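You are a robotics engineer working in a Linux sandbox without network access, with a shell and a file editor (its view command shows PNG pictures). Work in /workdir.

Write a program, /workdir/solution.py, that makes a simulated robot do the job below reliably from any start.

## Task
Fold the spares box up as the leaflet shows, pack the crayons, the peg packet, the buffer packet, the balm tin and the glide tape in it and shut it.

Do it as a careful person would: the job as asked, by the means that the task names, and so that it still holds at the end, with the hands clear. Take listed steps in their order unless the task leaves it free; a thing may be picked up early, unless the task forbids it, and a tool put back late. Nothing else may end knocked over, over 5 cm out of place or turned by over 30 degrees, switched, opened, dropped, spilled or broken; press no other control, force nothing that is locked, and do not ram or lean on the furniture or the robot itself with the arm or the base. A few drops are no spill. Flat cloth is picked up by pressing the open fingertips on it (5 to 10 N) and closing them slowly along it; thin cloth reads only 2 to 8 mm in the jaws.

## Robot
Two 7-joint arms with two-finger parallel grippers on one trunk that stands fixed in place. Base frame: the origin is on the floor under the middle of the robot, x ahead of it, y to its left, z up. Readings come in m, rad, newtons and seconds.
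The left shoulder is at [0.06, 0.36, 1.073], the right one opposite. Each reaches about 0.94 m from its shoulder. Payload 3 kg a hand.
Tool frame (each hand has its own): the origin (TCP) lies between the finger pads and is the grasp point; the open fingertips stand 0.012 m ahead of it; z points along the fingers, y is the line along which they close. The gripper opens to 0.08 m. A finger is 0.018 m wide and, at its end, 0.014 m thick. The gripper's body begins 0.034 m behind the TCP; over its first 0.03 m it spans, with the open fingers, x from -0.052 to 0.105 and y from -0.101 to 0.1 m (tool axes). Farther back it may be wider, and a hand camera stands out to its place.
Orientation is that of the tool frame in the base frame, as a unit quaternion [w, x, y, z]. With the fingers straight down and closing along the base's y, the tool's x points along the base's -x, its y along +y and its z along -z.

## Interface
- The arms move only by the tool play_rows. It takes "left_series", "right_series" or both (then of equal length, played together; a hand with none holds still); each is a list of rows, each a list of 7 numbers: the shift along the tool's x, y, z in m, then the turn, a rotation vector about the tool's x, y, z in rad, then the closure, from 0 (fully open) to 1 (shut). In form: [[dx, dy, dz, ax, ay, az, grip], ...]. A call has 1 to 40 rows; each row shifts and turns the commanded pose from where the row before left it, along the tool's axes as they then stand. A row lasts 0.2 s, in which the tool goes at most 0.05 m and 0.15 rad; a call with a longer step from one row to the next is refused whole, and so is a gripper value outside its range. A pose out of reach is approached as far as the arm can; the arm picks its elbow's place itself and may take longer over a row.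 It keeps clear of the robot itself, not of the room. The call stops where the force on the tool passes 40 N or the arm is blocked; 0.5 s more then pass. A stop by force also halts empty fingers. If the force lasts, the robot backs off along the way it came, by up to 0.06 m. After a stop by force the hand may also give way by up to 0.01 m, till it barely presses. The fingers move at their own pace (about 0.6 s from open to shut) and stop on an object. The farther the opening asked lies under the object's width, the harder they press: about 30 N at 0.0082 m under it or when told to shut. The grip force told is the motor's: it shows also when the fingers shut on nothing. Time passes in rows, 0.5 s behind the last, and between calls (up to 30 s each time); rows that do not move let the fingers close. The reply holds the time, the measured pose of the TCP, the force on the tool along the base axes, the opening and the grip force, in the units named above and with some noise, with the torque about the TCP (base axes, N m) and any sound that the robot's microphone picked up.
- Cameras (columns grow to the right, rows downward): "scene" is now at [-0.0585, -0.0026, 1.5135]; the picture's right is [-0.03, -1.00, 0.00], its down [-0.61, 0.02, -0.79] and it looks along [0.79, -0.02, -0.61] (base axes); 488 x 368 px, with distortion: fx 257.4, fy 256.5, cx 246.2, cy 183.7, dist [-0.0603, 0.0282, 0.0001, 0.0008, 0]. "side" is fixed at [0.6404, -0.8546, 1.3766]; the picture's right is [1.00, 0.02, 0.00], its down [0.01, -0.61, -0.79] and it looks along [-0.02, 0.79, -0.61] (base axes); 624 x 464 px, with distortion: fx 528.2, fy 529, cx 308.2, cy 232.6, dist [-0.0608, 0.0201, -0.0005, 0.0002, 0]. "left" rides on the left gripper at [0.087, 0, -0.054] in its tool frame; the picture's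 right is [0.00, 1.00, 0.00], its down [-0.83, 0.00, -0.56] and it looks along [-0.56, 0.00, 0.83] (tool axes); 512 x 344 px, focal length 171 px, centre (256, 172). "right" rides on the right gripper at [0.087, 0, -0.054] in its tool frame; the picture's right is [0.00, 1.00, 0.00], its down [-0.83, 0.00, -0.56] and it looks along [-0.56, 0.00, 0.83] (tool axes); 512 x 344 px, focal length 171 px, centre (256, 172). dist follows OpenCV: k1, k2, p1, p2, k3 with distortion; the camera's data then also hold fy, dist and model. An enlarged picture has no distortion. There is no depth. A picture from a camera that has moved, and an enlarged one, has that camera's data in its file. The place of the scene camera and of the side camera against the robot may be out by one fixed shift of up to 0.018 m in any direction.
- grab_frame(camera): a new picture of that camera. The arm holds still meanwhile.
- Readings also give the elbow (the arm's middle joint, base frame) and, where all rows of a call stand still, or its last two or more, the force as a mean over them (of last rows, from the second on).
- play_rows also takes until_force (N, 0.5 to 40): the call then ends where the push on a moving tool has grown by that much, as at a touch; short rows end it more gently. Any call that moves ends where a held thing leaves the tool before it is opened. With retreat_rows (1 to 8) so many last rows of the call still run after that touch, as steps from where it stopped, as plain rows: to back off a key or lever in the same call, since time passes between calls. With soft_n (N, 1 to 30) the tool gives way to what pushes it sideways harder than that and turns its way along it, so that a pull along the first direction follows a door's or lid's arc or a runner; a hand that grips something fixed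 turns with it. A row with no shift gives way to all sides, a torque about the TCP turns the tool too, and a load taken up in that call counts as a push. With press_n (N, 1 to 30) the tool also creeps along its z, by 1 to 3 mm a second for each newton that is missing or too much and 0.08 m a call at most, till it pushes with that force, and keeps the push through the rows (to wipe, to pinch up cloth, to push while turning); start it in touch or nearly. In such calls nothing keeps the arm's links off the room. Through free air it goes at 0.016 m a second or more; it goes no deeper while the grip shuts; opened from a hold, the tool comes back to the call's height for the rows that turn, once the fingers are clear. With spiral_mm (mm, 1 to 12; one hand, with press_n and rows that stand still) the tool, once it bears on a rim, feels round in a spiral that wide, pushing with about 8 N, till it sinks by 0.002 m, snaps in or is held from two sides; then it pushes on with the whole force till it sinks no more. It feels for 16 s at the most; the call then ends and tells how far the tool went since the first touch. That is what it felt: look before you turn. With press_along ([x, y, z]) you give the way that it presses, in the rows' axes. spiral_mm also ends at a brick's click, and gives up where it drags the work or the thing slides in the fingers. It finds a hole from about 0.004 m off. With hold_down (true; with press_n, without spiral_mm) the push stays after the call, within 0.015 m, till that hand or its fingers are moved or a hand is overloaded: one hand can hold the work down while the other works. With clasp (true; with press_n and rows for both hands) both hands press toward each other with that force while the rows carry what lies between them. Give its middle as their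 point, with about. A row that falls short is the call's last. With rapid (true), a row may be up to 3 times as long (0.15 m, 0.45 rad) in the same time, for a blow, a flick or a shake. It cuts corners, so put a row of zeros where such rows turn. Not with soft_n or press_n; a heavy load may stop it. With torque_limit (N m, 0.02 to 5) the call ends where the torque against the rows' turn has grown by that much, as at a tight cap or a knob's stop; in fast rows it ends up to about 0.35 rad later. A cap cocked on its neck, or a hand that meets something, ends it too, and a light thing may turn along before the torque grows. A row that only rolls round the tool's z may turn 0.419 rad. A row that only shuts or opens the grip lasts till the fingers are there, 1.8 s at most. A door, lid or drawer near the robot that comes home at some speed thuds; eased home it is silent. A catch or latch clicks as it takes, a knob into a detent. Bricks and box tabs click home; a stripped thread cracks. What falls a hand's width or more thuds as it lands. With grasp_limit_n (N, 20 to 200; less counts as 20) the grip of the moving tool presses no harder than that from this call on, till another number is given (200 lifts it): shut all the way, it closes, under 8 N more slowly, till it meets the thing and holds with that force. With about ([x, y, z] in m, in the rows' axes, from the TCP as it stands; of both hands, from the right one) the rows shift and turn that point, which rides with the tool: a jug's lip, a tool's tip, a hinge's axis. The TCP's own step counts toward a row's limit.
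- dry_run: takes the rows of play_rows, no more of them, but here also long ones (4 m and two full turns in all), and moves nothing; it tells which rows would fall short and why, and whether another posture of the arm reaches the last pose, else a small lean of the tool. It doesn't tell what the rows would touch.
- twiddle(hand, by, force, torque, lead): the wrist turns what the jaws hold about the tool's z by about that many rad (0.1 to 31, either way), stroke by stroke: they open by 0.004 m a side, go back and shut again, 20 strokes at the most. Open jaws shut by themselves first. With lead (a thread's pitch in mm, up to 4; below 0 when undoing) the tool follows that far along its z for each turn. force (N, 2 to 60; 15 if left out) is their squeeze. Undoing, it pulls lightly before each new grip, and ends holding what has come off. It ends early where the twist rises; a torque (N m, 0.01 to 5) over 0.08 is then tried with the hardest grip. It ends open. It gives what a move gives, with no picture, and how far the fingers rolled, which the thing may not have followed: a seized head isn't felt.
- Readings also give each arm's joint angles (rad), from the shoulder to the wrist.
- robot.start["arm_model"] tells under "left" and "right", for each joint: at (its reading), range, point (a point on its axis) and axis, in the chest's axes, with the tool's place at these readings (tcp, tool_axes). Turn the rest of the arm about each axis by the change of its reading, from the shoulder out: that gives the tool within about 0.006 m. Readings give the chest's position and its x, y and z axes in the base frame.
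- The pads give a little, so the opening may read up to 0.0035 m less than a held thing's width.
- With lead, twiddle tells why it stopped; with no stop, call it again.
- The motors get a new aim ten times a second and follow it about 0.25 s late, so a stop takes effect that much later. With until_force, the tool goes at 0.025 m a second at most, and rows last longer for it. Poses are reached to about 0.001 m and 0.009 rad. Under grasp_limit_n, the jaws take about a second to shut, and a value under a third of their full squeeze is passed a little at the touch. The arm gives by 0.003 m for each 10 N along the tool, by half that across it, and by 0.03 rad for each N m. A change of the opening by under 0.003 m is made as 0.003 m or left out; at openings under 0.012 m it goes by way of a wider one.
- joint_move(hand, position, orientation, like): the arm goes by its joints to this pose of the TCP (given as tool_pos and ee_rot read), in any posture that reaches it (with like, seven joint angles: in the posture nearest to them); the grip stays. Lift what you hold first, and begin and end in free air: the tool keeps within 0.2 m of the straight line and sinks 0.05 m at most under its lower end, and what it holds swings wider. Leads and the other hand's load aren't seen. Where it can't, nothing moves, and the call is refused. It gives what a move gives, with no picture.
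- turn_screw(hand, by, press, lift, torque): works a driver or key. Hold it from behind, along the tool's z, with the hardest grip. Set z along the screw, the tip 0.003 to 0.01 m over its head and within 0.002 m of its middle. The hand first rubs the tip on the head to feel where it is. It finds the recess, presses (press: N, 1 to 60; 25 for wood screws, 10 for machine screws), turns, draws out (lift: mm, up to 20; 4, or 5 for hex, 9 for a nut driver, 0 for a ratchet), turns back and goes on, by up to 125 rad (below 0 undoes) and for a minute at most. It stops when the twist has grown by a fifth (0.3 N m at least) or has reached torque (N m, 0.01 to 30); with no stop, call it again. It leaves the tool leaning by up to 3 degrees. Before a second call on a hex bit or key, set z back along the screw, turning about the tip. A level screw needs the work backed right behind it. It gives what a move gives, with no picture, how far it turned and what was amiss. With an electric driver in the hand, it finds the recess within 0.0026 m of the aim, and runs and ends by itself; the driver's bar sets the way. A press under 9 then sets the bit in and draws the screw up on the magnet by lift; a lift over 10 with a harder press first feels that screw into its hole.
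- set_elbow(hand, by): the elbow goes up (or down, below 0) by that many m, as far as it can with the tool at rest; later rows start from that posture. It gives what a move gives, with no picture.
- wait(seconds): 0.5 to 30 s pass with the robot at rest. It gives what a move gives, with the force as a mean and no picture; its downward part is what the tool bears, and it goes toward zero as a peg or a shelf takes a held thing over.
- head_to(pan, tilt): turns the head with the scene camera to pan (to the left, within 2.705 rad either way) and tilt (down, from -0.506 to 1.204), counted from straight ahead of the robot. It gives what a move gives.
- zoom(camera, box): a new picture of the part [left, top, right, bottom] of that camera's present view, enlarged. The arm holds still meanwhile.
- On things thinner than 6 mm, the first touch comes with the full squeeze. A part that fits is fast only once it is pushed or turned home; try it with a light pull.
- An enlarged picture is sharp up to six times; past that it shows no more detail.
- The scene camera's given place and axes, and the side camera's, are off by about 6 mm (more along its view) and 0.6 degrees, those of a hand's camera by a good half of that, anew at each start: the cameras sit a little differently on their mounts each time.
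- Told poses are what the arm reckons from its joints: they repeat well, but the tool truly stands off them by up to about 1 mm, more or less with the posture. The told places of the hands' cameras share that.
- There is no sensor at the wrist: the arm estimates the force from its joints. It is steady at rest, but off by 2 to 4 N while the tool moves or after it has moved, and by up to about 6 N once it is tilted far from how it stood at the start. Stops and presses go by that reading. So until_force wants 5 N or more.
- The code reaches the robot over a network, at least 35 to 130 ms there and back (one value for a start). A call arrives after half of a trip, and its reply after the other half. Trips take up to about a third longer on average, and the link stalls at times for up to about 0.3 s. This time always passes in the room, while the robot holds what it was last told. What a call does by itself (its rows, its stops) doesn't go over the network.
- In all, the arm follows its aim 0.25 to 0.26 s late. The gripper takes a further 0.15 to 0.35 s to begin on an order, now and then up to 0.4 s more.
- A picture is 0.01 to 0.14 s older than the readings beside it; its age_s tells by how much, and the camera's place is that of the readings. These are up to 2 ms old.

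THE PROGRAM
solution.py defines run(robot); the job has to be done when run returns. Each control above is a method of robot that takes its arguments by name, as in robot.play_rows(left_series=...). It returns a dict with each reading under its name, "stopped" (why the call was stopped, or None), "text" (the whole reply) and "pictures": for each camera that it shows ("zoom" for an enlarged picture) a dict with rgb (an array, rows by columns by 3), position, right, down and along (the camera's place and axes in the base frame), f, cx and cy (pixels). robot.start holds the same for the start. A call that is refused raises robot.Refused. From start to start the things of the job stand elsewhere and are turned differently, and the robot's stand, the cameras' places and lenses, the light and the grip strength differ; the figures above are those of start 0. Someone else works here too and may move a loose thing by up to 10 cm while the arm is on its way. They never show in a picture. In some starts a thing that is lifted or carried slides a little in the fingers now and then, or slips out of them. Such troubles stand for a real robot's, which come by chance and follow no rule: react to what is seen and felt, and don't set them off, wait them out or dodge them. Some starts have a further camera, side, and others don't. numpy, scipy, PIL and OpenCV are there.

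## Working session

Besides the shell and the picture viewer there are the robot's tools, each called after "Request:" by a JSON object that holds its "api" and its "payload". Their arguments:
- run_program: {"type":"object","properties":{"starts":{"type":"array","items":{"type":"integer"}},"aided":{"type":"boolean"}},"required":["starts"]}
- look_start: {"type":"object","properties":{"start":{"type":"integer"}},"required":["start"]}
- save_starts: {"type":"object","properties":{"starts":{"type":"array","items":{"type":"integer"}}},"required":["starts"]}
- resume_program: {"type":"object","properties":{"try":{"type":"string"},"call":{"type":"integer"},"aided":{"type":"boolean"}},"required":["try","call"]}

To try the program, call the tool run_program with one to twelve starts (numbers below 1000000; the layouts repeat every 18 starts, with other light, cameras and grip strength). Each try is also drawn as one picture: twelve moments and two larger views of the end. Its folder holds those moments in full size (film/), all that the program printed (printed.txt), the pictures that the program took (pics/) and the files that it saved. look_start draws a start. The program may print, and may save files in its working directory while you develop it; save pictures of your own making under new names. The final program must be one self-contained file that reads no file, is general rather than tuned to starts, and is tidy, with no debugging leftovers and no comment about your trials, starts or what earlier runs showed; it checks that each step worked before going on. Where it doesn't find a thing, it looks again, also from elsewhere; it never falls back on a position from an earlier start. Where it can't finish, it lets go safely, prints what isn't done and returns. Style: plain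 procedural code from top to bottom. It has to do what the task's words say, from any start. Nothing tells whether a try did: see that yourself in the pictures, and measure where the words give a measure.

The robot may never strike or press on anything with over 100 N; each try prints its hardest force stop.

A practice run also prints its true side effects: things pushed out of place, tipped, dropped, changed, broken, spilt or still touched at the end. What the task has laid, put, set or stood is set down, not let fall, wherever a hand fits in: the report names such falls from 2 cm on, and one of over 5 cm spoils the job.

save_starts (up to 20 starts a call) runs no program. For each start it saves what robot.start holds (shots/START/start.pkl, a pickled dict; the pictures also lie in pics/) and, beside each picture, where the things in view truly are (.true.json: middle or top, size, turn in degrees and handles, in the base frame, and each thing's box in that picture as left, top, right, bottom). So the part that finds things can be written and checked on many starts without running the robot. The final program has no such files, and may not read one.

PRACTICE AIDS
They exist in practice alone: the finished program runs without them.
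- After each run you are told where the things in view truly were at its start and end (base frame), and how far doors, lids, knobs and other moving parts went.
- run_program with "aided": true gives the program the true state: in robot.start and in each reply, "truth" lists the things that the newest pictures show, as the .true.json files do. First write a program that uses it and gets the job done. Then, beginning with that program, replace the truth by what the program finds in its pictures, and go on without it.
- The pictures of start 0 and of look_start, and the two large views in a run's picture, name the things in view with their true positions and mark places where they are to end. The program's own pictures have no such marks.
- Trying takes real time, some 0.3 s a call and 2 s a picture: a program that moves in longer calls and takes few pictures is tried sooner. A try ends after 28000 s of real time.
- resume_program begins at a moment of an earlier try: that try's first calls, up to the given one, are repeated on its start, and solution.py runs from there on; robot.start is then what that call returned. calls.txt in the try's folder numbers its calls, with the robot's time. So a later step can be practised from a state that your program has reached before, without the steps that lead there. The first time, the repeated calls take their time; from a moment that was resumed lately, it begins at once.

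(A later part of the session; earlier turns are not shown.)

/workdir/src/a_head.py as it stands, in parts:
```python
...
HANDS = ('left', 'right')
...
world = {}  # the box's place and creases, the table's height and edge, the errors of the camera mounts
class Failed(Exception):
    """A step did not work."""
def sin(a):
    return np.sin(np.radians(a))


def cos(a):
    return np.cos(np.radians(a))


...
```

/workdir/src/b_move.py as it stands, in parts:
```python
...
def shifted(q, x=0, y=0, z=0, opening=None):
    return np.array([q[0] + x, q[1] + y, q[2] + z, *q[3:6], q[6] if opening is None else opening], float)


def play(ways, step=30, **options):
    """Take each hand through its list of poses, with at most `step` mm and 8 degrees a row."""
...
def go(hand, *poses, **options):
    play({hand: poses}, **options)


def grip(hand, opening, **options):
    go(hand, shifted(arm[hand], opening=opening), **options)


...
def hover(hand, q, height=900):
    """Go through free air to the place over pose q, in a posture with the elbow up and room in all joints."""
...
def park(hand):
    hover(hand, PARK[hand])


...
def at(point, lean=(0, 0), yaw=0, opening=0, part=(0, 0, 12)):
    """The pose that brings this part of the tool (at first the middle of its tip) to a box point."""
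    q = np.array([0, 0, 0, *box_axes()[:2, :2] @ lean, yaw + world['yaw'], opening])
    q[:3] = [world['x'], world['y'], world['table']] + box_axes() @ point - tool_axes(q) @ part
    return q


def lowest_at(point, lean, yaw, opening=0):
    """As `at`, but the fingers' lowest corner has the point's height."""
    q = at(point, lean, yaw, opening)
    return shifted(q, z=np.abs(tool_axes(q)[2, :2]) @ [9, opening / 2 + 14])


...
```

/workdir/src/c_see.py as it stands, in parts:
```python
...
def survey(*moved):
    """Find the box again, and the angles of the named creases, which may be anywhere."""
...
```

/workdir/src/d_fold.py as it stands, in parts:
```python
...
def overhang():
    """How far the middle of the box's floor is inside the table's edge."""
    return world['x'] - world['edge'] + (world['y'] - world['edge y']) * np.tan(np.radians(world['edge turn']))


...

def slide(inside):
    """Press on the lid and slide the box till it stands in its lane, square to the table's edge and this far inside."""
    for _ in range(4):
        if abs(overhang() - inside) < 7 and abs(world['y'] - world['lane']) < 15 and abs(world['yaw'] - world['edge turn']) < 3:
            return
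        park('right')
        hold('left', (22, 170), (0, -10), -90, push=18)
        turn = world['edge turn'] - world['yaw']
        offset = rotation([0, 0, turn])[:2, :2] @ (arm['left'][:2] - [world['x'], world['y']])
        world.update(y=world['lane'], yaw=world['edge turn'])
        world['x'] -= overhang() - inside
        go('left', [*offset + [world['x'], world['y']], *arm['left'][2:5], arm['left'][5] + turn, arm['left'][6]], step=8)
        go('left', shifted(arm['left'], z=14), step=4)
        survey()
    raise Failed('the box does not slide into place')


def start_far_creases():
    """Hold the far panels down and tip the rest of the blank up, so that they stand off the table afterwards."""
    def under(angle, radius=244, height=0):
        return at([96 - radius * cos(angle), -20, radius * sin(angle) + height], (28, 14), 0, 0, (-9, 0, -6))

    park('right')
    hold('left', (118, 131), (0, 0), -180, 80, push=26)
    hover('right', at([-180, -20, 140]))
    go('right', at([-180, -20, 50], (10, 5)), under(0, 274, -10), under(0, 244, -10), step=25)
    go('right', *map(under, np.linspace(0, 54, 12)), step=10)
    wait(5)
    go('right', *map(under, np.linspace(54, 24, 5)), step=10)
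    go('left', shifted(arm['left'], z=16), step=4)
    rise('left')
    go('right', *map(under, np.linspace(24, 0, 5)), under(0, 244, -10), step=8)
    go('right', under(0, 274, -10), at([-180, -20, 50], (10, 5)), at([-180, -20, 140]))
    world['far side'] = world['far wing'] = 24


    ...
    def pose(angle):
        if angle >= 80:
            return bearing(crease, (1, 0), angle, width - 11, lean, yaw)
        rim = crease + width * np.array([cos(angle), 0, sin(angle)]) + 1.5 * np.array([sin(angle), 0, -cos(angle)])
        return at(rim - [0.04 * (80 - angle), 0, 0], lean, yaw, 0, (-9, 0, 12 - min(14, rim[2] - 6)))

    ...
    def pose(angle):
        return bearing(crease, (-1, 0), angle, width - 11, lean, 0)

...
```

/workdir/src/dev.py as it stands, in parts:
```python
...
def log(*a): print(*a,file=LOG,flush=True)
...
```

Request:
{"api": "run_program", "payload": {"starts": [4,2], "aided": true}}

```text
start 4: the program ran to its end; ended at 331 s after 242 calls; force stops 0; side effects: none; picture: runs/057_start4/film.png
truly, at the start (base frame, m): spares box middle [0.715, -0.099, 0.741], turned 2.0 degrees; crayons middle [0.679, 0.3, 0.749], turned 12.0 degrees; spares box inside top [0.715, -0.097, 0.743], turned 2.0 degrees; peg packet middle [0.84, 0.289, 0.75], turned -74.0 degrees; buffer packet middle [0.594, -0.396, 0.749], turned -84.0 degrees; balm tin middle [0.715, -0.377, 0.75], turned -99.0 degrees; glide tape middle [0.896, -0.306, 0.749], turned -77.0 degrees; spares box left front ear middle [0.597, -0.215, 0.741], turned to -0.0 degrees (shut 90.0, open 0.0); spares box left lid wing middle [0.595, 0.12, 0.741], turned to 0.0 degrees (shut 90.0, open 0.0); spares box left side middle [0.593, -0.103, 0.741], turned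 to 0.0 degrees (shut 90.0, open 0.0); spares box lid flap middle [0.703, 0.223, 0.741], turned to 0.0 degrees (shut 90.0, open 0.0); spares box wall top middle [0.72, -0.24, 0.741], turned to -0.0 degrees (shut 90.0, open 0.0); spares box inner wall middle [0.721, -0.268, 0.741], turned to -0.0 degrees (shut 90.0, open 0.0); spares box front wall middle [0.719, -0.211, 0.741], turned to -0.0 degrees (shut 90.0, open 0.0); spares box lid middle [0.707, 0.121, 0.741], turned to 0.0 degrees (shut 90.0, open 0.0); spares box left back ear middle [0.589, 0.009, 0.741], turned to 0.0 degrees (shut 90.0, open 0.0)
truly, at the end (base frame, m): spares box middle [0.624, -0.115, 0.742], turned 8.0 degrees; crayons middle [0.679, 0.3, 0.749], turned 12.0 degrees; spares box inside top [0.624, -0.113, 0.743], turned 8.0 degrees; peg packet middle [0.84, 0.289, 0.75], turned -74.0 degrees; buffer packet middle [0.594, -0.396, 0.749], turned -84.0 degrees; balm tin middle [0.715, -0.377, 0.75], turned -99.0 degrees; glide tape middle [0.896, -0.306, 0.749], turned -77.0 degrees; spares box wall top middle [0.644, -0.254, 0.741], turned to 0.0 degrees (shut 90.0, open 0.0); spares box inner wall middle [0.648, -0.282, 0.742], turned to -0.0 degrees (shut 90.0, open 0.0); spares box right lid wing middle [0.703, 0.122, 0.742], turned to 0.1 degrees (shut 90.0, open 0.0); spares box front wall middle [0.64, -0.226, 0.742], turned to 0.0 degrees (shut 90.0, open 0.0); spares box lid middle [0.593, 0.102, 0.741], turned to 0.0 degrees (shut 90.0, open 0.0); spares box right front ear middle [0.761, -0.209, 0.742], turned to 0.0 degrees (shut 90.0, open 0.0); spares box lid flap middle [0.578, 0.204, 0.742], turned to 0.0 degrees (shut 90.0, open 0.0); spares box right back ear middle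 [0.729, 0.013, 0.742], turned to 0.0 degrees (shut 90.0, open 0.0); spares box back wall middle [0.608, -0.003, 0.742], turned to -0.0 degrees (shut 90.0, open 0.0)
truly, parts that move: spares box left front ear turns from 90 (shut) to 0 (open) degrees: -0 at the start, -0 to -0 on the way, 0 at the end; spares box left lid wing turns from 90 (shut) to 0 (open) degrees: 0 at the start, 0 to 0 on the way, 0 at the end; spares box left side turns from 90 (shut) to 0 (open) degrees: 0 at the start, 0 to 0 on the way, 0 at the end; spares box lid flap turns from 90 (shut) to 0 (open) degrees: 0 at the start, 0 to 0 on the way, 0 at the end; spares box wall top turns from 90 (shut) to 0 (open) degrees: -0 at the start, -0 to -0 on the way, 0 at the end; spares box inner wall turns from 90 (shut) to 0 (open) degrees: -0 at the start, -0 to -0 on the way, -0 at the end; spares box front wall turns from 90 (shut) to 0 (open) degrees: -0 at the start, -0 to -0 on the way, 0 at the end; spares box lid turns from 90 (shut) to 0 (open) degrees: 0 at the start, 0 to 0 on the way, 0 at the end
Broke off while starting the far creases: the box does not slide into place
Broke off while starting the far creases: the box does not slide into place
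Broke off while starting the far creases: the box does not slide into place
Not done: starting the far creases did not work

start 2: the program ran to its end; ended at 344 s after 242 calls; force stops 0; side effects: none; picture: runs/057_start2/film.png
truly, at the start (base frame, m): spares box middle [0.697, -0.125, 0.741], turned 2.0 degrees; crayons middle [0.639, 0.299, 0.749], turned 6.0 degrees; spares box inside top [0.697, -0.123, 0.743], turned 2.0 degrees; peg packet middle [0.811, 0.279, 0.75], turned -116.0 degrees; buffer packet middle [0.607, -0.393, 0.749], turned -69.0 degrees; balm tin middle [0.718, -0.372, 0.75], turned -72.0 degrees; glide tape middle [0.816, -0.428, 0.749], turned -102.0 degrees; spares box lid flap middle [0.688, 0.197, 0.741], turned to 0.0 degrees (shut 90.0, open 0.0); spares box lid middle [0.691, 0.094, 0.741], turned to 0.0 degrees (shut 90.0, open 0.0); spares box left lid wing middle [0.579, 0.094, 0.741], turned to 0.0 degrees (shut 90.0, open 0.0); spares box right lid wing middle [0.802, 0.101, 0.741], turned to 0.0 degrees (shut 90.0, open 0.0); spares box left front ear middle [0.578, -0.241, 0.741], turned to -0.0 degrees (shut 90.0, open 0.0); spares box back wall middle [0.694, -0.013, 0.741], turned to -0.0 degrees (shut 90.0, open 0.0); spares box left back ear middle [0.572, -0.017, 0.741], turned to 0.0 degrees (shut 90.0, open 0.0); spares box right back ear middle [0.816, -0.01, 0.741], turned to 0.0 degrees (shut 90.0, open 0.0); spares box inner wall middle [0.702, -0.294, 0.741], turned to -0.0 degrees (shut 90.0, open 0.0)
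truly, at the end (base frame, m): spares box middle [0.618, -0.117, 0.742], turned 6.0 degrees; crayons middle [0.639, 0.299, 0.749], turned 6.0 degrees; spares box inside top [0.618, -0.115, 0.743], turned 6.0 degrees; peg packet middle [0.811, 0.279, 0.75], turned -116.0 degrees; buffer packet middle [0.607, -0.393, 0.749], turned -69.0 degrees; balm tin middle [0.718, -0.372, 0.75], turned -72.0 degrees; glide tape middle [0.816, -0.428, 0.749], turned -102.0 degrees; spares box wall top middle [0.633, -0.257, 0.741], turned to 0.0 degrees (shut 90.0, open 0.0); spares box right lid wing middle [0.706, 0.117, 0.742], turned to 0.1 degrees (shut 90.0, open 0.0); spares box inner wall middle [0.636, -0.285, 0.742], turned to 0.0 degrees (shut 90.0, open 0.0); spares box front wall middle [0.63, -0.228, 0.742], turned to -0.0 degrees (shut 90.0, open 0.0); spares box lid middle [0.595, 0.102, 0.741], turned to 0.0 degrees (shut 90.0, open 0.0); spares box right front ear middle [0.751, -0.215, 0.742], turned to 0.0 degrees (shut 90.0, open 0.0); spares box lid flap middle [0.584, 0.203, 0.742], turned to 0.0 degrees (shut 90.0, open 0.0); spares box right back ear middle [0.727, 0.008, 0.742], turned to 0.0 degrees (shut 90.0, open 0.0); spares box back wall middle [0.606, -0.005, 0.742], turned to -0.0 degrees (shut 90.0, open 0.0)
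truly, parts that move: spares box lid flap turns from 90 (shut) to 0 (open) degrees: 0 at the start, 0 to 0 on the way, 0 at the end; spares box lid turns from 90 (shut) to 0 (open) degrees: 0 at the start, 0 to 0 on the way, 0 at the end; spares box left lid wing turns from 90 (shut) to 0 (open) degrees: 0 at the start, 0 to 0.1 on the way, 0.1 at the end; spares box right lid wing turns from 90 (shut) to 0 (open) degrees: 0 at the start, 0 to 0.1 on the way, 0.1 at the end; spares box left front ear turns from 90 (shut) to 0 (open) degrees: -0 at the start, -0 to -0 on the way, 0 at the end; spares box back wall turns from 90 (shut) to 0 (open) degrees: -0 at the start, -0 to -0 on the way, -0 at the end; spares box left back ear turns from 90 (shut) to 0 (open) degrees: 0 at the start, 0 to 0 on the way, 0 at the end; spares box right back ear turns from 90 (shut) to 0 (open) degrees: 0 at the start, 0 to 0 on the way, 0 at the end
Broke off while starting the far creases: the box does not slide into place
Broke off while starting the far creases: the box does not slide into place
Broke off while starting the far creases: the box does not slide into place
Not done: starting the far creases did not work
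```

```bash
cd /workdir && ./M SEE 90 | head -12; sed -e 's/ STATE.*//' -e 's/  */ /g' runs/057_start2/log.txt | cut -c1-170 | grep -E 'slide|hold' | head -16
```

```text
== runs/057_start2
SEE #32 True 614/646 0s [ 697. -125.8 1.6] err[-0.1 -1.3 -0. ] 
SEE #48 True 608/609 0s [ 625.7 -118.7 6.3] err[-0. -0.9 -0.1] in=105
SEE #64 True 579/580 1s [ 620.7 -117. 6.6] err[-0.1 -0.9 -0.1] eNf=0(+3) in=100
SEE #80 True 568/569 1s [ 619.7 -116.3 6.7] err[ 0.1 -0.6 -0.1] in=99
SEE #96 True 574/575 0s [ 619.7 -116.5 6.6] err[ 0.1 -0.8 -0. ] in=99
SEE #102 True 456/457 2s [ 619.7 -116.4 6.7] err[ 0.1 -0.7 -0. ] in=99
SEE #118 True 564/565 0s [ 619.7 -116.9 6.5] err[ 0.4 -1. -0. ] in=98
SEE #134 True 562/563 1s [ 619.3 -116.7 6.5] err[ 0.1 -0.8 -0.1] in=98
SEE #150 True 569/570 1s [ 618.9 -116.8 6.4] err[ 0. -0.7 -0. ] in=98
SEE #166 True 573/574 1s [ 618.9 -117.2 6.4] err[ 0.2 -0.9 -0.1] in=98
SEE #172 True 455/455 2s [ 618.8 -117.1 6.4] err[ 0.1 -0.8 -0.1] h3=0(+4) in=98
.#34 hold>hover L z147.9 w79.9 q[ 24 40 0 87 12 49 -72] F [0. 1. 1.] [1. 1. 1.] 
.#35 slide>hold L z17.1 w56.1 q[ 23 53 2 85 13 39 -74] F [-1. 0. 0.] [1. 2. 1.] 
.#36 slide>hold L z7.4 w56.1 q[ 23 54 2 84 12 38 -74] F [0. 2. 1.] [1. 1. 1.] 
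.#37 slide>hold L z4.9 w56.1 q[ 23 55 2 84 12 38 -74] F [-3. 3. 12.] [1. 1. 1.] 
.#38 slide>hold L z4.8 w56.1 q[ 23 55 2 84 12 38 -74] F [ 1. 1. 16.] [1. 1. 1.] 
.#39 slide>hold L z4.8 w56.1 q[ 23 55 2 84 12 38 -74] F [-0. 3. 18.] [1. 1. 1.] 
.#40 slide L z4.9 w55.4 q[ 25 43 3 107 16 26 -76] F [ 8. 0. 17.] [1. 1. 1.] 
.#41 slide L z7.5 w56.1 q[ 25 42 3 108 16 26 -76] F [-1. 1. 0.] [1. 1. 1.] 
.#50 hold>hover L z148.0 w79.9 q[ 32 26 -5 110 16 39 -69] F [-0. 1. 2.] [0. 2. 1.] 
.#51 slide>hold L z16.8 w55.9 q[ 28 42 -1 107 19 27 -72] F [-0. 0. 1.] [0. 3. 2.] 
.#52 slide>hold L z7.2 w55.9 q[ 29 43 -2 107 21 27 -74] F [0. 0. 2.] [0. 4. 2.] 
.#53 slide>hold L z5.1 w55.9 q[ 29 43 -1 107 21 26 -74] F [-2. 0. 15.] [0. 4. 1.] 
.#54 slide>hold L z5.0 w55.9 q[ 29 43 -1 107 21 26 -74] F [-1. 1. 18.] [0. 4. 1.] 
.#55 slide>hold L z5.0 w55.9 q[ 29 43 -1 107 21 26 -74] F [ 1. -0. 19.] [0. 4. 1.] 
.#56 slide L z5.2 w55.0 q[ 28 43 0 107 19 26 -79] F [ 7. -1. 16.] [0. 4. 1.] 
.#57 slide L z8.6 w55.9 q[ 28 42 1 108 19 25 -79] F [-0. 0. -1.] [0. 4. 1.] 
```

```bash
cd /workdir && python3 - <<'E'
p='src/d_fold.py'; s=open(p).read()
a=s.index("def slide("); b=s.index("def start_far_creases")
s=s[:a]+'''def aim_box(inside):
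    world.update(y=world['lane'], yaw=world['edge turn'])
    world['x'] -= overhang() - inside


def drag_blank(inside):
    """Slide the flat blank with the fingertips of both hands."""
    def both(height):
        return {'left': [lowest_at([0, 220, height], (0, -10), -90)], 'right': [lowest_at([0, -40, height], (0, 10), 90)]}

    for hand in HANDS:
        hover(hand, both(130)[hand][0])
    play(both(60))
    play(both(12))
    play(both(-2), step=4)
    aim_box(inside - 0.08 * (overhang() - inside))
    play(both(-2), step=8)
    play(both(6), step=4)
    play(both(80))


def lead_box(inside):
    """Slide the box by its far side, which stands."""
    def pinch(opening):
        side = world['far side']
        return at([96.3 + 38 * cos(side), 35, 1.5 + 38 * sin(side)], (side - 90, 0), 90, opening, (0, 0, 0))

    park('left')
    hover('right', pinch(36))
    go('right', shifted(pinch(36), z=60), step=40)
    go('right', pinch(36), step=12)
    grip('right', 0, grasp_limit_n=20)
    aim_box(inside)
    go('right', pinch(0), step=8)
    grip('right', 30)


def slide(inside):
    """Bring the box into its lane, square to the table's edge and this far inside it."""
    for _ in range(4):
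        errors = overhang() - inside, world['y'] - world['lane'], world['yaw'] - world['edge turn']
        if (np.abs(errors) < [8, 15, 3.5]).all():
            return
        (lead_box if world['far side'] > 70 else drag_blank)(inside)
        survey()
    raise Failed('the box does not slide into place')


'''+s[b:]
open(p,'w').write(s)
E
./B truth
```

```text
(no output)
```

Request:
{"api": "run_program", "payload": {"starts": [4,2], "aided": true}}

```text
start 4: the program ran to its end; ended at 647 s after 335 calls; force stops 2, the hardest at 44 N; side effects: none; picture: runs/058_start4/film.png
truly, at the start (base frame, m): spares box middle [0.715, -0.099, 0.741], turned 2.0 degrees; crayons middle [0.679, 0.3, 0.749], turned 12.0 degrees; spares box inside top [0.715, -0.097, 0.743], turned 2.0 degrees; peg packet middle [0.84, 0.289, 0.75], turned -74.0 degrees; buffer packet middle [0.594, -0.396, 0.749], turned -84.0 degrees; balm tin middle [0.715, -0.377, 0.75], turned -99.0 degrees; glide tape middle [0.896, -0.306, 0.749], turned -77.0 degrees; spares box left front ear middle [0.597, -0.215, 0.741], turned to -0.0 degrees (shut 90.0, open 0.0); spares box left lid wing middle [0.595, 0.12, 0.741], turned to 0.0 degrees (shut 90.0, open 0.0); spares box left side middle [0.593, -0.103, 0.741], turned to 0.0 degrees (shut 90.0, open 0.0); spares box lid flap middle [0.703, 0.223, 0.741], turned to 0.0 degrees (shut 90.0, open 0.0); spares box wall top middle [0.72, -0.24, 0.741], turned to -0.0 degrees (shut 90.0, open 0.0); spares box inner wall middle [0.721, -0.268, 0.741], turned to -0.0 degrees (shut 90.0, open 0.0); spares box front wall middle [0.719, -0.211, 0.741], turned to -0.0 degrees (shut 90.0, open 0.0); spares box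 lid middle [0.707, 0.121, 0.741], turned to 0.0 degrees (shut 90.0, open 0.0); spares box left back ear middle [0.589, 0.009, 0.741], turned to 0.0 degrees (shut 90.0, open 0.0)
truly, at the end (base frame, m): spares box middle [0.578, -0.115, 0.741], turned 0.0 degrees; crayons middle [0.679, 0.3, 0.749], turned 12.0 degrees; spares box inside top [0.578, -0.113, 0.743], turned 0.0 degrees; peg packet middle [0.84, 0.289, 0.75], turned -74.0 degrees; buffer packet middle [0.594, -0.396, 0.749], turned -84.0 degrees; balm tin middle [0.715, -0.377, 0.75], turned -99.0 degrees; glide tape middle [0.896, -0.306, 0.749], turned -77.0 degrees; spares box inner wall middle [0.579, -0.219, 0.8], turned to 39.8 degrees (shut 90.0, open 0.0); spares box wall top middle [0.579, -0.238, 0.78], turned to 55.7 degrees (shut 90.0, open 0.0); spares box right front ear middle [0.647, -0.199, 0.768], turned to 86.5 degrees (shut 90.0, open 0.0); spares box front wall middle [0.579, -0.22, 0.759], turned to 43.2 degrees (shut 90.0, open 0.0); spares box right lid wing middle [0.687, 0.109, 0.749], turned to 21.6 degrees (shut 90.0, open 0.0); spares box lid middle [0.577, 0.104, 0.742], turned to -0.1 degrees (shut 90.0, open 0.0); spares box left front ear middle [0.511, -0.2, 0.767], turned to 86.7 degrees (shut 90.0, open 0.0); spares box lid flap middle [0.576, 0.207, 0.742], turned to 0.0 degrees (shut 90.0, open 0.0); spares box right back ear middle [0.648, -0.022, 0.768], turned to 71.1 degrees (shut 90.0, open 0.0)
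truly, parts that move: spares box left front ear turns from 90 (shut) to 0 (open) degrees: -0 at the start, -41 to 146.4 on the way, 86.7 at the end; spares box left lid wing turns from 90 (shut) to 0 (open) degrees: 0 at the start, 0 to 0 on the way, 0 at the end; spares box left side turns from 90 (shut) to 0 (open) degrees: 0 at the start, 0 to 149.8 on the way, 89.5 at the end; spares box lid flap turns from 90 (shut) to 0 (open) degrees: 0 at the start, 0 to 0 on the way, 0 at the end; spares box wall top turns from 90 (shut) to 0 (open) degrees: -0 at the start, -0.2 to 98.3 on the way, 55.7 at the end; spares box inner wall turns from 90 (shut) to 0 (open) degrees: -0 at the start, -0 to 76.4 on the way, 39.8 at the end; spares box front wall turns from 90 (shut) to 0 (open) degrees: -0 at the start, -0 to 90.5 on the way, 43.2 at the end; spares box lid turns from 90 (shut) to 0 (open) degrees: 0 at the start, -0.1 to 2 on the way, -0.1 at the end
Broke off while rolling the front wall in: stopped in row 8 (right hand): the force on the tool passed its limit at 44 N (the readings are from after the stop); the commanded pose is now the measured one
Broke off while rolling the front wall in: stopped in row 8 (right hand): the force on the tool passed its limit at 44 N (the readings are from after the stop); the commanded pose is now the measured one
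Not done: rolling the front wall in did not work

start 2: the program crashed; ended at 635 s after 309 calls; force stops 1, the hardest at 40 N; side effects: none; picture: runs/058_start2/film.png
truly, at the start (base frame, m): spares box middle [0.697, -0.125, 0.741], turned 2.0 degrees; crayons middle [0.639, 0.299, 0.749], turned 6.0 degrees; spares box inside top [0.697, -0.123, 0.743], turned 2.0 degrees; peg packet middle [0.811, 0.279, 0.75], turned -116.0 degrees; buffer packet middle [0.607, -0.393, 0.749], turned -69.0 degrees; balm tin middle [0.718, -0.372, 0.75], turned -72.0 degrees; glide tape middle [0.816, -0.428, 0.749], turned -102.0 degrees; spares box lid flap middle [0.688, 0.197, 0.741], turned to 0.0 degrees (shut 90.0, open 0.0); spares box lid middle [0.691, 0.094, 0.741], turned to 0.0 degrees (shut 90.0, open 0.0); spares box left lid wing middle [0.579, 0.094, 0.741], turned to 0.0 degrees (shut 90.0, open 0.0); spares box right lid wing middle [0.802, 0.101, 0.741], turned to 0.0 degrees (shut 90.0, open 0.0); spares box left front ear middle [0.578, -0.241, 0.741], turned to -0.0 degrees (shut 90.0, open 0.0); spares box back wall middle [0.694, -0.013, 0.741], turned to -0.0 degrees (shut 90.0, open 0.0); spares box left back ear middle [0.572, -0.017, 0.741], turned to 0.0 degrees (shut 90.0, open 0.0); spares box right back ear middle [0.816, -0.01, 0.741], turned to 0.0 degrees (shut 90.0, open 0.0); spares box inner wall middle [0.702, -0.294, 0.741], turned to -0.0 degrees (shut 90.0, open 0.0)
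truly, at the end (base frame, m): spares box middle [0.576, -0.138, 0.742], turned 1.0 degrees; crayons middle [0.639, 0.299, 0.749], turned 6.0 degrees; spares box inside top [0.576, -0.136, 0.743], turned 1.0 degrees; peg packet middle [0.811, 0.279, 0.75], turned -116.0 degrees; buffer packet middle [0.607, -0.393, 0.749], turned -69.0 degrees; balm tin middle [0.718, -0.372, 0.75], turned -72.0 degrees; glide tape middle [0.816, -0.428, 0.749], turned -102.0 degrees; spares box inner wall middle [0.578, -0.231, 0.798], turned to 50.1 degrees (shut 90.0, open 0.0); spares box wall top middle [0.579, -0.255, 0.785], turned to 55.2 degrees (shut 90.0, open 0.0); spares box right front ear middle [0.646, -0.222, 0.768], turned to 86.7 degrees (shut 90.0, open 0.0); spares box front wall middle [0.578, -0.24, 0.762], turned to 52.0 degrees (shut 90.0, open 0.0); spares box right lid wing middle [0.683, 0.087, 0.749], turned to 21.4 degrees (shut 90.0, open 0.0); spares box left front ear middle [0.511, -0.224, 0.767], turned to 87.1 degrees (shut 90.0, open 0.0); spares box lid middle [0.572, 0.081, 0.741], turned to 0.0 degrees (shut 90.0, open 0.0); spares box lid flap middle [0.571, 0.184, 0.742], turned to 0.0 degrees (shut 90.0, open 0.0); spares box right side middle [0.674, -0.136, 0.767], turned to 88.6 degrees (shut 90.0, open 0.0)
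truly, parts that move: spares box lid flap turns from 90 (shut) to 0 (open) degrees: 0 at the start, 0 to 0 on the way, 0 at the end; spares box lid turns from 90 (shut) to 0 (open) degrees: 0 at the start, 0 to 1.8 on the way, 0 at the end; spares box left lid wing turns from 90 (shut) to 0 (open) degrees: 0 at the start, 0 to 0 on the way, 0 at the end; spares box right lid wing turns from 90 (shut) to 0 (open) degrees: 0 at the start, 0 to 47.3 on the way, 21.4 at the end; spares box left front ear turns from 90 (shut) to 0 (open) degrees: -0 at the start, -41.4 to 146 on the way, 87.1 at the end; spares box back wall turns from 90 (shut) to 0 (open) degrees: -0 at the start, -0.3 to 2.2 on the way, -0.1 at the end; spares box left back ear turns from 90 (shut) to 0 (open) degrees: 0 at the start, -39.1 to 146.1 on the way, 77.9 at the end; spares box right back ear turns from 90 (shut) to 0 (open) degrees: 0 at the start, -33.5 to 146.1 on the way, 86.8 at the end
Broke off while folding the near side: stopped in row 34 (right hand): the force on the tool passed its limit at 40 N (the readings are from after the stop); the commanded pose is now the measured one
The left hand is hindered: a pose is out of reach
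Broke off while rolling the front wall in: stopped in row 4 (right hand): the held thing left the tool; the commanded pose is now the measured one
Traceback (most recent call last):
  File "solution.py", line 1011, in run
    _run(Spy(robot)); log('END',{k:(np.array(v[1]['centre'])*1000,v[1]['tilt']) for k,v in D['T'].items() if k in THINGS})
    ~~~~^^^^^^^^^^^^
  File "solution.py", line 926, in run
    fold_box()
    ~~~~~~~~^^
  File "solution.py", line 801, in fold_box
    work('rolling the front wall in', roll_front_wall, 54, [], lambda: world['clicks'] > 1)
    ~~~~^^^^^^^^^^^^^^^^^^^^^^^^^^^^^^^^^^^^^^^^^^^^^^^^^^^^^^^^^^^^^^^^^^^^^^^^^^^^^^^^^^^
  File "solution.py", line 1005, in work
    log(f"STEP {what} #{D['n']} STATE",repr(({k:round(float(v),3) for k,v in world.items()},{h:arm[h].round(2).tolist() for h in HANDS}))); _work(what,*a)
                                                                                                                                            ~~~~~^^^^^^^^^
  File "solution.py", line 529, in work
    if done():
       ~~~~^^
  File "solution.py", line 801, in <lambda>
    work('rolling the front wall in', roll_front_wall, 54, [], lambda: world['clicks'] > 1)
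                                                                       ~~~~~^^^^^^^^^^
KeyError: 'clicks'
```

```bash
cd /workdir && ./M '^(SEE|STEP|!)' 210 | sed -e 's/the force on the tool passed its limit/F/'
```

```text
== runs/058_start2
SEE #32 True 613/643 1s [ 696.7 -125.8 1.5] err[-0.3 -1.3 -0.1] 
STEP starting the far creases #32
SEE #48 True 561/561 0s [ 604.5 -121.2 0.8] err[-0.3 -0.7 -0.2] in=84
SEE #70 True 501/502 2s [ 614. -120.4 2.8] err[-0.1 -0.9 -0.2] sF=24 wF=21 in=94
STEP folding the far side #70
SEE #86 True 491/492 1s [ 603.6 -121.1 0.8] err[-0.1 -0.8 -0.2] sF=24 wF=21 in=83
SEE #110 True 494/497 2s [ 601.5 -121.2 0.7] err[-0.5 -1.2 -0.2] sF=88 eNf=-0(+7) eFf=-14(-5) eFb=-16 wF=21 in=82
STEP folding the near side #110
!#120 fold_near_side>fold_near L z33.0 w0.0 q[ 98 64 -48 120 13 -16 68] F [0. 1. 2.] [-1. 2. 6.] sN129 stopped in row 34 (right hand): F at 40 N (the readings are from after
!#123 back_off>rise L z72.5 w14.0 q[106 57 -51 129 14 -15 66] F [ 1. 1. -1.] [0. 1. 6.] left hand out of reach, approached as far as the arm can: row 1 (row 1: the arm would meet the other arm; short by 0.028 m
SEE #133 True 616/623 1s [ 612.4 -117. -1.8] err[-0.5 -1. -0.2] sN=69 sF=88 eFf=-14(-4) eFb=-16 wF=21 in=92
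SEE #147 True 608/609 1s [ 599.8 -120. -0.3] err[-0.6 -0.7 -0.2] sN=69 sF=88 eFf=-14 eFb=-16 wF=21 in=80
SEE #171 True 603/633 2s [ 601.2 -120.6 -1.2] err[-0.5 -1. -0.2] sN=89 sF=88 eNf=-21(-3) eFf=-14(-5) eNb=-20(+19) eFb=-16 wF=21 in=81
STEP folding the front ears #171
SEE #203 True 611/625 3s [ 600.3 -119.6 -1.1] err[-0.4 -1.1 -0.1] sN=88 sF=88 eNf=86 eFf=87 eNb=-20 eFb=-16 wF=21 in=80
STEP folding the back ears #203
SEE #235 True 604/619 2s [ 600.3 -119.9 -1.1] err[-0.2 -1.3 -0.1] sN=88 sF=87 eNf=86 eFf=87 eNb=87(-3) eFb=87 wF=21 in=80
STEP lifting the front wall #235
SEE #249 True 607/619 1s [ 574. -121.6 -0.2] err[-0.1 -0.9 -0.2] sN=88 sF=87 eNf=86 eFf=87 eNb=87(-3) eFb=87 wF=21 in=54
SEE #271 True 594/605 2s [ 573.8 -121.4 -0.1] err[-0.3 -1. -0.2] sN=88 sF=87 eNf=86 eFf=87 eNb=87(-3) eFb=87 h1=46 wF=21 in=54
STEP rolling the front wall in #271
!#284 roll_front_wall R z20.1 w27.7 q[ 18 30 0 127 1 22 17] F [-0. 1. 5.] [1. 0. 3.] h353 sF90 stopped in row 3 (right hand): the held thing left the tool; the commanded pose is now the measured one
!#285 roll_front_wall R z21.3 w19.0 q[ 16 30 2 128 2 21 14] F [0. 2. 2.] [0. 1. 6.] h374 h289 stopped in row 3 (right hand): the held thing left the tool; the commanded pose is now the measured one
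!#290 roll_front_wall R z19.7 w17.8 q[ 17 30 -1 128 1 22 16] F [-1. 2. 1.] [-0. 0. 4.] h386 h281 eFb83 stopped in row 7 (right hand): the force on the tool changed by as much as was asked; the commanded pose no
!#300 roll_front_wall>rise R z146.4 w29.8 q[ 19 13 -1 129 -1 38 17] F [0. 1. 1.] [-1. 2. 0.] eNb78 eFb87 h350 h255 h152 stopped in row 4 (right hand): the held thing left the tool; the commanded pose is now the
SEE #309 True 491/591 1s [ 576.6 -139.3 1. ] err[ 0.1 -1.2 -0.1] sN=90 sF=89 eNf=87 eFf=87 eNb=78(-3) eFb=87 h1=52(+11) h2=55(-54) h3=50(-49) wF=21 in=56
== runs/058_start4
SEE #32 True 649/684 0s [714.4 -97.6 1.9] err[-0.6 0.9 -0.1] 
STEP starting the far creases #32
SEE #48 True 619/620 1s [ 604.3 -118.1 0.8] err[-0.4 0.7 -0.1] in=85
SEE #70 True 539/540 3s [ 613.5 -116.9 2.8] err[-0.2 0.8 -0.2] sN=1(+3) sF=24 wF=22 in=94
STEP folding the far side #70
SEE #86 True 513/514 1s [ 603.1 -118.4 0.5] err[-0.3 1. -0.2] sN=1 sF=24 wF=22 in=83
SEE #111 True 514/518 2s [ 601.7 -118.1 0.5] err[-0.6 0.8 -0.1] sF=88 eFf=-15(-4) eFb=-17 wF=22 in=82
STEP folding the near side #111
SEE #136 True 588/631 2s [ 603.3 -118.9 -0.1] err[-0.6 0.7 -0.1] sN=89 sF=88 eNf=-20(+20) eFf=-15(-4) eNb=-20(+19) eFb=-17 wF=22 in=84
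STEP folding the front ears #136
SEE #168 True 625/640 3s [ 602.7 -118.2 -0.1] err[-0.4 0.7 -0.1] sN=88 sF=88 eNf=87 eFf=86 eNb=-20 eFb=-17 wF=22 in=83
STEP folding the back ears #168
SEE #200 True 617/627 2s [ 602.4 -119.4 -0.2] err[-0.4 0.6 -0.2] sN=88 sF=89 eNf=87 eFf=86 eNb=86 eFb=86 wF=22 in=83
STEP lifting the front wall #200
SEE #214 True 619/630 1s [ 573. -119.5 -0.2] err[-0.3 1. -0.1] sN=88 sF=88 eNf=87 eFf=86 eNb=86(-3) eFb=86 wF=22 in=53
SEE #236 True 603/614 2s [ 572.2 -119.4 -0.2] err[-0.3 0.5 -0.1] sN=88 sF=88 eNf=87 eFf=86 eNb=86(-3) eFb=86 h1=46 wF=22 in=52
STEP rolling the front wall in #236
!#255 roll_front_wall R z20.0 w20.4 q[ 16 30 1 129 1 21 16] F [-2. 2. 5.] [-2. -2. 4.] h368 h293 stopped in row 7 (right hand): the force on the tool changed by as much as was asked; the commanded pose now lies
SEE #273 True 496/679 1s [ 568.3 -135.7 -2.1] err[-0.4 0.6 -0.2] sN=90 sF=89 eNf=87 eFf=87 eNb=74(-3) eFb=74(-3) h1=52(+44) h2=56(+25) h3=40(+58) wF=22 in=49
SEE #287 True 541/546 1s [ 574. -119.1 -0.4] err[-0.3 0.7 -0.2] sN=90 sF=89 eNf=87 eFf=86 eNb=74(-3) eFb=74 h1=52(+3) h2=56(-22) h3=40(+23) wF=22 in=54
!#299 roll_front_wall R z53.5 w35.1 q[ 18 26 -1 129 14 24 6] F [-0. 0. -0.] [-1. -2. 5.] h344 h276 sN90 stopped in row 8 (right hand): F at 44 N (the readings are from after
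SEE #311 True 577/582 1s [ 576.8 -116.2 -0.2] err[-0.1 0.6 -0.2] sN=90 sF=89 eNf=87 eFf=86 eNb=70(-3) eFb=71(-3) h1=44(+3) h2=56(-12) h3=40(+12) wF=22 in=57
!#323 roll_front_wall R z53.5 w34.8 q[ 14 26 3 129 9 24 9] F [-0. 1. -0.] [-2. 0. 4.] h345 stopped in row 8 (right hand): F at 44 N (the readings are from after the stop); t
SEE #335 True 617/624 1s [ 577.9 -114. 0.2] err[-0.3 0.8 -0.2] sN=90 sF=89 eNf=87 eFf=86 eNb=70(-3) eFb=71(-3) h1=43(+6) h2=56(-29) h3=40(+27) wF=22 in=58
```

```bash
cd /workdir && cat > N <<'E'
#!/bin/bash
# N run from to [width]: per-call details
sed -e 's/ STATE.*//' -e 's/  */ /g' -e 's/the force on the tool passed its limit/F/' -e 's/; the commanded pose.*//' -e 's/\[ /[/g' -e 's/\. / /g' -e 's/\.\]/]/g' runs/$1/log.txt | awk -v a=$2 -v b=$3 '{ if (match($0,/#[0-9]+/)) n=substr($0,RSTART+1,RLENGTH-1)+0; if (n>=a && n<=b) print }' | grep -v viewpoints | cut -c1-${4:-170}
E
chmod +x N; ./N 058_start2 112 121; ./N 058_start4 112 128;  ./N 058_start2 272 301; ./N 058_start4 243 266; sed -n 70,86p ops.py
```

```text
.#112 fold_near>hover L z148.4 w79.8 q[127 49 -60 138 46 -7 39] F [-1 0 -1] [-0 2 1] 
.#113 fold_near_side>fold_near L z-29.3 w0.0 q[113 71 -45 130 21 -19 77] F [1 0 1] [0 1 4] 
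.#114 hold>hover R z147.9 w79.8 q[-3 22 23 121 -20 33 -146] F [1 1 1] [-0 -0 4] 
.#115 fold_near>hold R z16.1 w69.9 q[4 38 14 117 -32 21 -136] F [1 1 1] [-0 1 4] 
.#116 fold_near>hold R z7.0 w69.9 q[5 39 14 117 -33 20 -136] F [1 1 1] [-1 3 4] 
.#117 fold_near>hold R z4.5 w69.9 q[5 40 13 116 -33 19 -136] F [1 1 1] [-3 2 18] 
.#118 fold_near>hold R z4.4 w69.9 q[5 40 13 116 -33 19 -136] F [0 1 1] [-3 1 24] 
.#119 fold_near>hold R z4.4 w69.9 q[5 40 13 117 -33 19 -135] F [1 1 1] [-1 1 25] 
!#120 fold_near_side>fold_near L z33.0 w0.0 q[98 64 -48 120 13 -16 68] F [0 1 2] [-1 2 6] sN129 stopped in row 34 (right hand): F at 40 N (the readings are from after the
PRINT Broke off while folding the near side: stopped in row 34 (right hand): F at 40 N (the readings are from after the stop)
.#121 back_off>grip L z32.7 w13.9 q[98 63 -47 120 13 -16 68] F [0 1 3] [-1 1 5] 
.#112 park>hover R z248.3 w80.1 q[-38 -24 30 152 16 50 -21] F [0 0 -1] [-0 -0 1] 
.#113 fold_near>hover L z148.2 w80.1 q[127 49 -60 139 43 -8 41] F [4 1 0] [1 0 1] 
.#114 fold_near_side>fold_near L z-29.5 w0.0 q[113 71 -46 130 18 -20 80] F [3 0 0] [-1 0 2] 
.#115 hold>hover R z148.3 w80.1 q[-4 22 25 120 -21 33 -145] F [2 -1 1] [-1 -1 2] 
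.#116 fold_near>hold R z16.5 w69.9 q[5 38 14 117 -31 21 -137] F [3 0 1] [-1 1 1] 
.#117 fold_near>hold R z6.7 w69.9 q[5 39 13 116 -32 20 -136] F [3 0 0] [-2 1 2] 
.#118 fold_near>hold R z4.1 w69.9 q[5 40 13 116 -32 19 -136] F [3 0 0] [-5 -2 17] 
.#119 fold_near>hold R z4.0 w69.9 q[6 40 13 116 -32 19 -136] F [3 0 0] [-4 -1 22] 
.#120 fold_near>hold R z4.1 w69.9 q[6 40 13 116 -32 19 -135] F [3 -0 1] [-1 1 21] 
.#121 fold_near_side>fold_near L z28.0 w0.0 q[96 64 -47 119 10 -16 70] F [-11 5 4] [4 -1 20] sN139 eNb-8 eNf-8
.#122 fold_near>crease_for L z26.2 w0.0 q[95 65 -47 119 10 -16 70] F [-11 5 10] [4 -1 20] sN143 eNb-18 eNf-18
.#123 fold_near>crease_for L z24.5 w0.0 q[95 65 -47 118 10 -16 70] F [-13 4 12] [4 -2 20] sN146 eNb-26 eNf-26
.#124 fold_near>crease_for L z24.0 w0.0 q[95 65 -47 118 10 -16 70] F [-12 4 11] [4 -2 20] eNb-29 eNf-29
.#125 crease_for>wait F [-10 2 9] [4 -2 20] sN150 eNb-39 eNf-41
.#126 fold_near_side>fold_near L z25.0 w0.0 q[106 64 -48 128 15 -18 71] F [4 0 0] [3 -2 21] sN89 eNb-20 eNf-20
.#127 fold_near>rise R z147.6 w69.9 q[-4 22 25 122 -21 33 -145] F [3 -0 -0] [0 0 1] 
.#128 fold_near_side>fold_near R z198.4 w69.9 q[-15 12 27 126 -12 36 -160] F [3 1 0] [-2 -0 0] 
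.#272 park>hover R z247.5 w79.9 q[-38 -24 29 152 15 50 -21] F [-0 -1 0] [-1 4 2] 
.#273 hold>hover L z180.0 w79.9 q[40 23 -4 109 14 42 -64] F [1 1 2] [-1 3 1] 
.#274 roll_front_wall>hold L z62.2 w79.9 q[37 36 -1 109 17 30 -67] F [0 1 1] [-0 3 2] 
.#275 roll_front_wall>hold L z53.1 w79.9 q[37 37 0 109 17 29 -67] F [0 0 1] [-0 3 2] 
.#276 roll_front_wall>hold L z48.5 w79.0 q[37 38 0 109 17 28 -67] F [2 0 11] [-0 3 1] eNb86 eFb86 sN89 sF88
.#277 roll_front_wall>hold L z47.1 w78.4 q[38 38 -1 109 18 28 -68] F [0 1 15] [-0 3 2] 
.#278 roll_front_wall>hold L z46.6 w78.3 q[38 38 -1 109 18 28 -68] F [1 1 17] [-0 4 1] 
.#279 roll_front_wall>hover R z148.5 w79.9 q[-1 10 1 134 20 38 -15] F [1 1 18] [-1 1 3] 
.#280 roll_front_wall R z46.3 w54.9 q[-2 24 4 132 25 25 -22] F [1 2 18] [-0 1 5] 
.#281 roll_front_wall R z86.8 w34.9 q[6 19 5 133 23 27 -9] F [1 3 18] [2 -4 2] h183
.#282 roll_front_wall R z54.7 w34.4 q[10 25 7 130 23 23 -5] F [1 2 18] [-1 -3 8] h272 h311 h190
.#283 roll_front_wall R z21.2 w33.9 q[19 30 0 127 1 22 17] F [0 3 18] [1 0 9] h344 h298
!#284 roll_front_wall R z20.1 w27.7 q[18 30 0 127 1 22 17] F [-0 1 5] [1 0 3] h353 sF90 stopped in row 3 (right hand): the held thing left the tool
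!#285 roll_front_wall R z21.3 w19.0 q[16 30 2 128 2 21 14] F [0 2 2] [0 1 6] h374 h289 stopped in row 3 (right hand): the held thing left the tool
.#286 roll_front_wall R z20.1 w19.6 q[18 30 0 128 1 22 17] F [0 1 2] [4 4 9] 
.#287 roll_front_wall R z20.1 w19.6 q[18 30 0 128 1 22 17] F [-1 2 1] [2 6 11] eNb83
.#288 roll_front_wall R z20.3 w19.5 q[17 30 -1 128 1 22 16] F [-1 2 1] [2 5 11] 
.#289 roll_front_wall R z20.4 w19.2 q[17 30 -1 128 1 22 16] F [-1 2 0] [1 5 11] h377 h287
!#290 roll_front_wall R z19.7 w17.8 q[17 30 -1 128 1 22 16] F [-1 2 1] [-0 0 4] h386 h281 eFb83 stopped in row 7 (right hand): the force on the tool changed by as much as
.#291 roll_front_wall R z25.4 w14.1 q[18 29 -1 129 0 22 17] F [-1 1 2] [-0 2 2] h397 h274 h42
.#292 roll_front_wall R z25.8 w30.0 q[19 29 -2 128 0 23 17] F [-1 1 2] [-1 2 2] h377 h187 h271 h4-0
.#293 roll_front_wall R z9.0 w30.1 q[19 32 -1 127 0 21 17] F [-1 1 2] [-1 1 8] h281
.#294 roll_front_wall R z8.8 w30.2 q[19 32 -1 127 0 21 17] F [-1 1 2] [-0 0 12] h373
.#295 roll_front_wall R z8.5 w30.4 q[19 32 -2 127 -1 21 17] F [-1 1 2] [-5 0 17] h371 h285
.#296 roll_front_wall R z8.1 w30.7 q[19 32 -2 127 -1 21 18] F [-1 1 1] [-3 -0 20] h368 h288
.#297 roll_front_wall R z7.8 w30.8 q[19 32 -2 127 -1 21 18] F [-1 1 2] [-5 -1 23] h365 h291
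.#298 roll_front_wall R z7.3 w30.8 q[19 32 -2 127 -1 21 18] F [-1 1 2] [-7 -2 29] h362 h293
.#299 roll_front_wall R z7.3 w30.8 q[19 32 -2 127 -1 21 18] F [-1 1 2] [-9 -3 34] 
!#300 roll_front_wall>rise R z146.4 w29.8 q[19 13 -1 129 -1 38 17] F [0 1 1] [-1 2 0] eNb78 eFb87 h350 h255 h152 stopped in row 4 (right hand): the held thing left the to
PRINT Broke off while rolling the front wall in: stopped in row 4 (right hand): the held thing left the tool
.#301 back_off>grip L z48.2 w79.9 q[38 38 -1 109 18 28 -68] F [-0 1 1] [-1 1 0] 
.#243 roll_front_wall>hold L z45.9 w78.0 q[37 38 0 109 17 28 -68] F [1 1 16] [-0 1 2] 
.#244 roll_front_wall>hover R z147.8 w79.8 q[0 10 1 134 19 37 -15] F [1 0 16] [-2 -0 0] 
.#245 roll_front_wall R z46.4 w54.6 q[-2 24 4 133 25 25 -21] F [0 1 16] [-1 -1 1] 
.#246 roll_front_wall R z86.4 w33.6 q[6 19 5 133 23 28 -9] F [1 2 16] [-2 -2 1] h182 eFf89
.#247 roll_front_wall R z54.4 w33.3 q[10 25 7 130 23 23 -5] F [1 1 16] [-2 -4 7] h273 h311 h190 eNf90 sF90
.#248 roll_front_wall R z21.1 w34.2 q[18 30 0 127 1 22 18] F [1 2 16] [0 -1 8] h343 h298
.#249 roll_front_wall R z20.3 w28.2 q[18 30 0 127 0 22 18] F [1 2 16] [2 -0 5] h351
.#250 roll_front_wall R z19.9 w22.8 q[18 30 0 128 0 22 17] F [1 2 16] [0 3 4] h359
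.#251 roll_front_wall R z20.1 w21.3 q[17 30 0 128 1 21 16] F [1 2 15] [-2 2 5] h363
.#252 roll_front_wall R z20.1 w21.3 q[17 30 0 128 1 21 16] F [1 2 16] [-1 6 4] h296
.#253 roll_front_wall R z20.2 w21.0 q[17 30 0 129 1 21 16] F [0 1 16] [-0 8 4] eNb83 eFb83
.#254 roll_front_wall R z19.9 w21.0 q[17 30 0 129 1 21 16] F [-1 2 18] [1 7 3] eNb81 eFb81
!#255 roll_front_wall R z20.0 w20.4 q[16 30 1 129 1 21 16] F [-2 2 5] [-2 -2 4] h368 h293 stopped in row 7 (right hand): the force on the tool changed by as much as was a
.#256 roll_front_wall R z25.6 w18.6 q[16 29 1 129 1 21 16] F [-1 3 5] [-1 -0 1] h376 h287
.#257 roll_front_wall R z26.2 w30.9 q[16 29 1 129 1 21 16] F [1 1 5] [-2 3 2] h363 h188 h285
.#258 roll_front_wall R z8.0 w30.6 q[18 32 -1 128 0 21 17] F [1 1 5] [-1 1 3] h366 h294
.#259 roll_front_wall R z7.9 w30.6 q[18 32 -1 128 0 21 17] F [1 1 5] [-2 2 6] 
.#260 roll_front_wall R z7.8 w30.9 q[18 32 -1 128 0 20 17] F [1 1 5] [-4 2 11] 
.#261 roll_front_wall R z7.8 w30.9 q[18 32 -1 128 0 20 17] F [1 1 5] [-6 1 16] 
.#262 roll_front_wall R z7.8 w30.9 q[18 32 -1 128 0 20 17] F [2 1 4] [-6 0 20] 
.#263 roll_front_wall R z7.7 w30.9 q[18 32 -1 128 0 20 17] F [2 1 4] [-8 -0 24] 
.#264 roll_front_wall R z7.7 w30.9 q[18 32 -1 128 0 20 17] F [2 1 4] [-10 -1 29] 
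.#265 roll_front_wall R z7.7 w30.9 q[18 32 -1 128 0 20 17] F [2 1 4] [-12 -2 34] 
.#266 roll_front_wall>rise R z146.9 w30.0 q[18 13 -1 130 0 37 17] F [1 1 2] [-1 0 1] eFb74 eNb74 h340 h256 h152
def roll(w=34):
    h='right'
    def back(Y,z,t=12): return at([0,Y,z],(0,t),0,w,(0,w/2+14,12))
    def Q1(a,r=92): return back(-86.5-r*cosd(a)-1.5*sind(a),1.5+r*sind(a)-1.5*cosd(a))
    def Q2(a,r=42): return back(-86.5-r*cosd(a)-1.5*sind(a),53+r*sind(a)-1.5*cosd(a))
    q=Q1(35); q[1]-=20
    go(h,up(q,80),q,v=40,w=8,quiet=True)
    go(h,*[Q1(a) for a in (40,55,70,85)],v=8,tag='roll 85'); ang(*N)
    for a in (110,135,155,175):
        go(h,Q2(a-10),Q2(a),v=6,tag=f'roll {a}'); ang(*N)
    def outer(z,t,ww=w): return at([0,-88.5,z],(0,t),0,ww,(0,-ww/2,12))
    for z,t in ((42,10),(30,5),(18,0)):
        go(h,outer(z,t),v=3,tag=f'down {z}'); ang(*N)
    for ww in (28,22,16,12,8,4):
        go(h,outer(18,0,ww),outer(18,0,ww),outer(18,0,ww),v=3,tag=f'squeeze {ww}'); ang(*N)
    go(h,wid(S[h],30),wid(S[h],30),wid(S[h],30),quiet=True); go(h,up(S[h],100),quiet=True); ang()
def earp(s,e,h,sig=85,top=148,r=44,hg=36,a0=-13,w=0):
```

```bash
cd /workdir && grep -l click runs/0[0-4]*/log.txt | head; f=$(grep -l click runs/0[0-4]*/log.txt | head -1); d=$(dirname $f); sed -n '/^def run/,$p' $d/solution.py | cut -c1-220; cat $f | cut -c1-200 | head -50
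```

```text
runs/035_start2/log.txt
def run(robot):
    init(robot,(-90,0),151); frame(584,-128,1.0); log(S['left'],S['right']); rep(HANDS)
    h='right'
    def Q(dz,w,dy=0): q=q0.copy(); q[2]=752+dz; q[6]=w; q[1]+=dy; return q
    q0=S[h].copy()
    for dz in (10,8,6,4,2,0,-2,-4):
        go(h,Q(dz,30),v=3,tag=f'{dz}'); ang(*N); log(round(measured(h)[2]-752,1))
        if 'click' in S['r']['text'] or force(h)[2]>32: break
    go(h,up(S[h],80)); ang(*N); look('right')
[583.9   -36.6   801.2     0.82  -10.462 -89.023  80.   ] [ 585.    -210.8    762.5      0.229    0.002    1.146   30.2  ]
#151  L e[0. 0. 0.] F[0. 1. 1.] R e[0. 0. 0.] F[1. 1. 2.]
#152 10 R e[0.  0.  0.5] F[1. 1. 2.]
    h1=89.7 h2=73.0 h3=105.9 sN=89.0 sF=89.5 [[0.584, -0.128, 0.741], 1.0, 0]
10.5
#153 8 R e[0.3 0.2 1.8] F[0. 1. 6.]
    h1=89.7 h2=73.5 h3=105.4 sN=88.9 sF=89.5 [[0.584, -0.128, 0.741], 1.0, 0]
9.8
#154 6 R e[0.4 0.4 3.6] F[-1.  0.  9.]
    h1=89.8 h2=74.9 h3=104.1 sN=88.8 sF=89.5 [[0.584, -0.128, 0.741], 1.0, 0]
9.6
#155 4 R e[0.4 0.4 5.1] F[-2.  1. 13.]
    h1=89.6 h2=79.8 h3=99.3 sN=88.8 sF=89.5 [[0.584, -0.128, 0.741], 1.0, 0]
9.1
#156 2 R e[0.4 0.6 7. ] F[-3.  0. 17.] heard: click, click
    h1=89.7 h2=80.5 h3=98.6 sN=88.8 sF=89.5 [[0.584, -0.128, 0.741], 1.0, 0]
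9.0
#157  R e[-0.4 -0.4  0.7] F[0. 2. 1.]
    h1=89.5 h2=80.5 h3=98.6 sN=88.8 sF=89.5 [[0.584, -0.128, 0.741], 1.0, 0]
```

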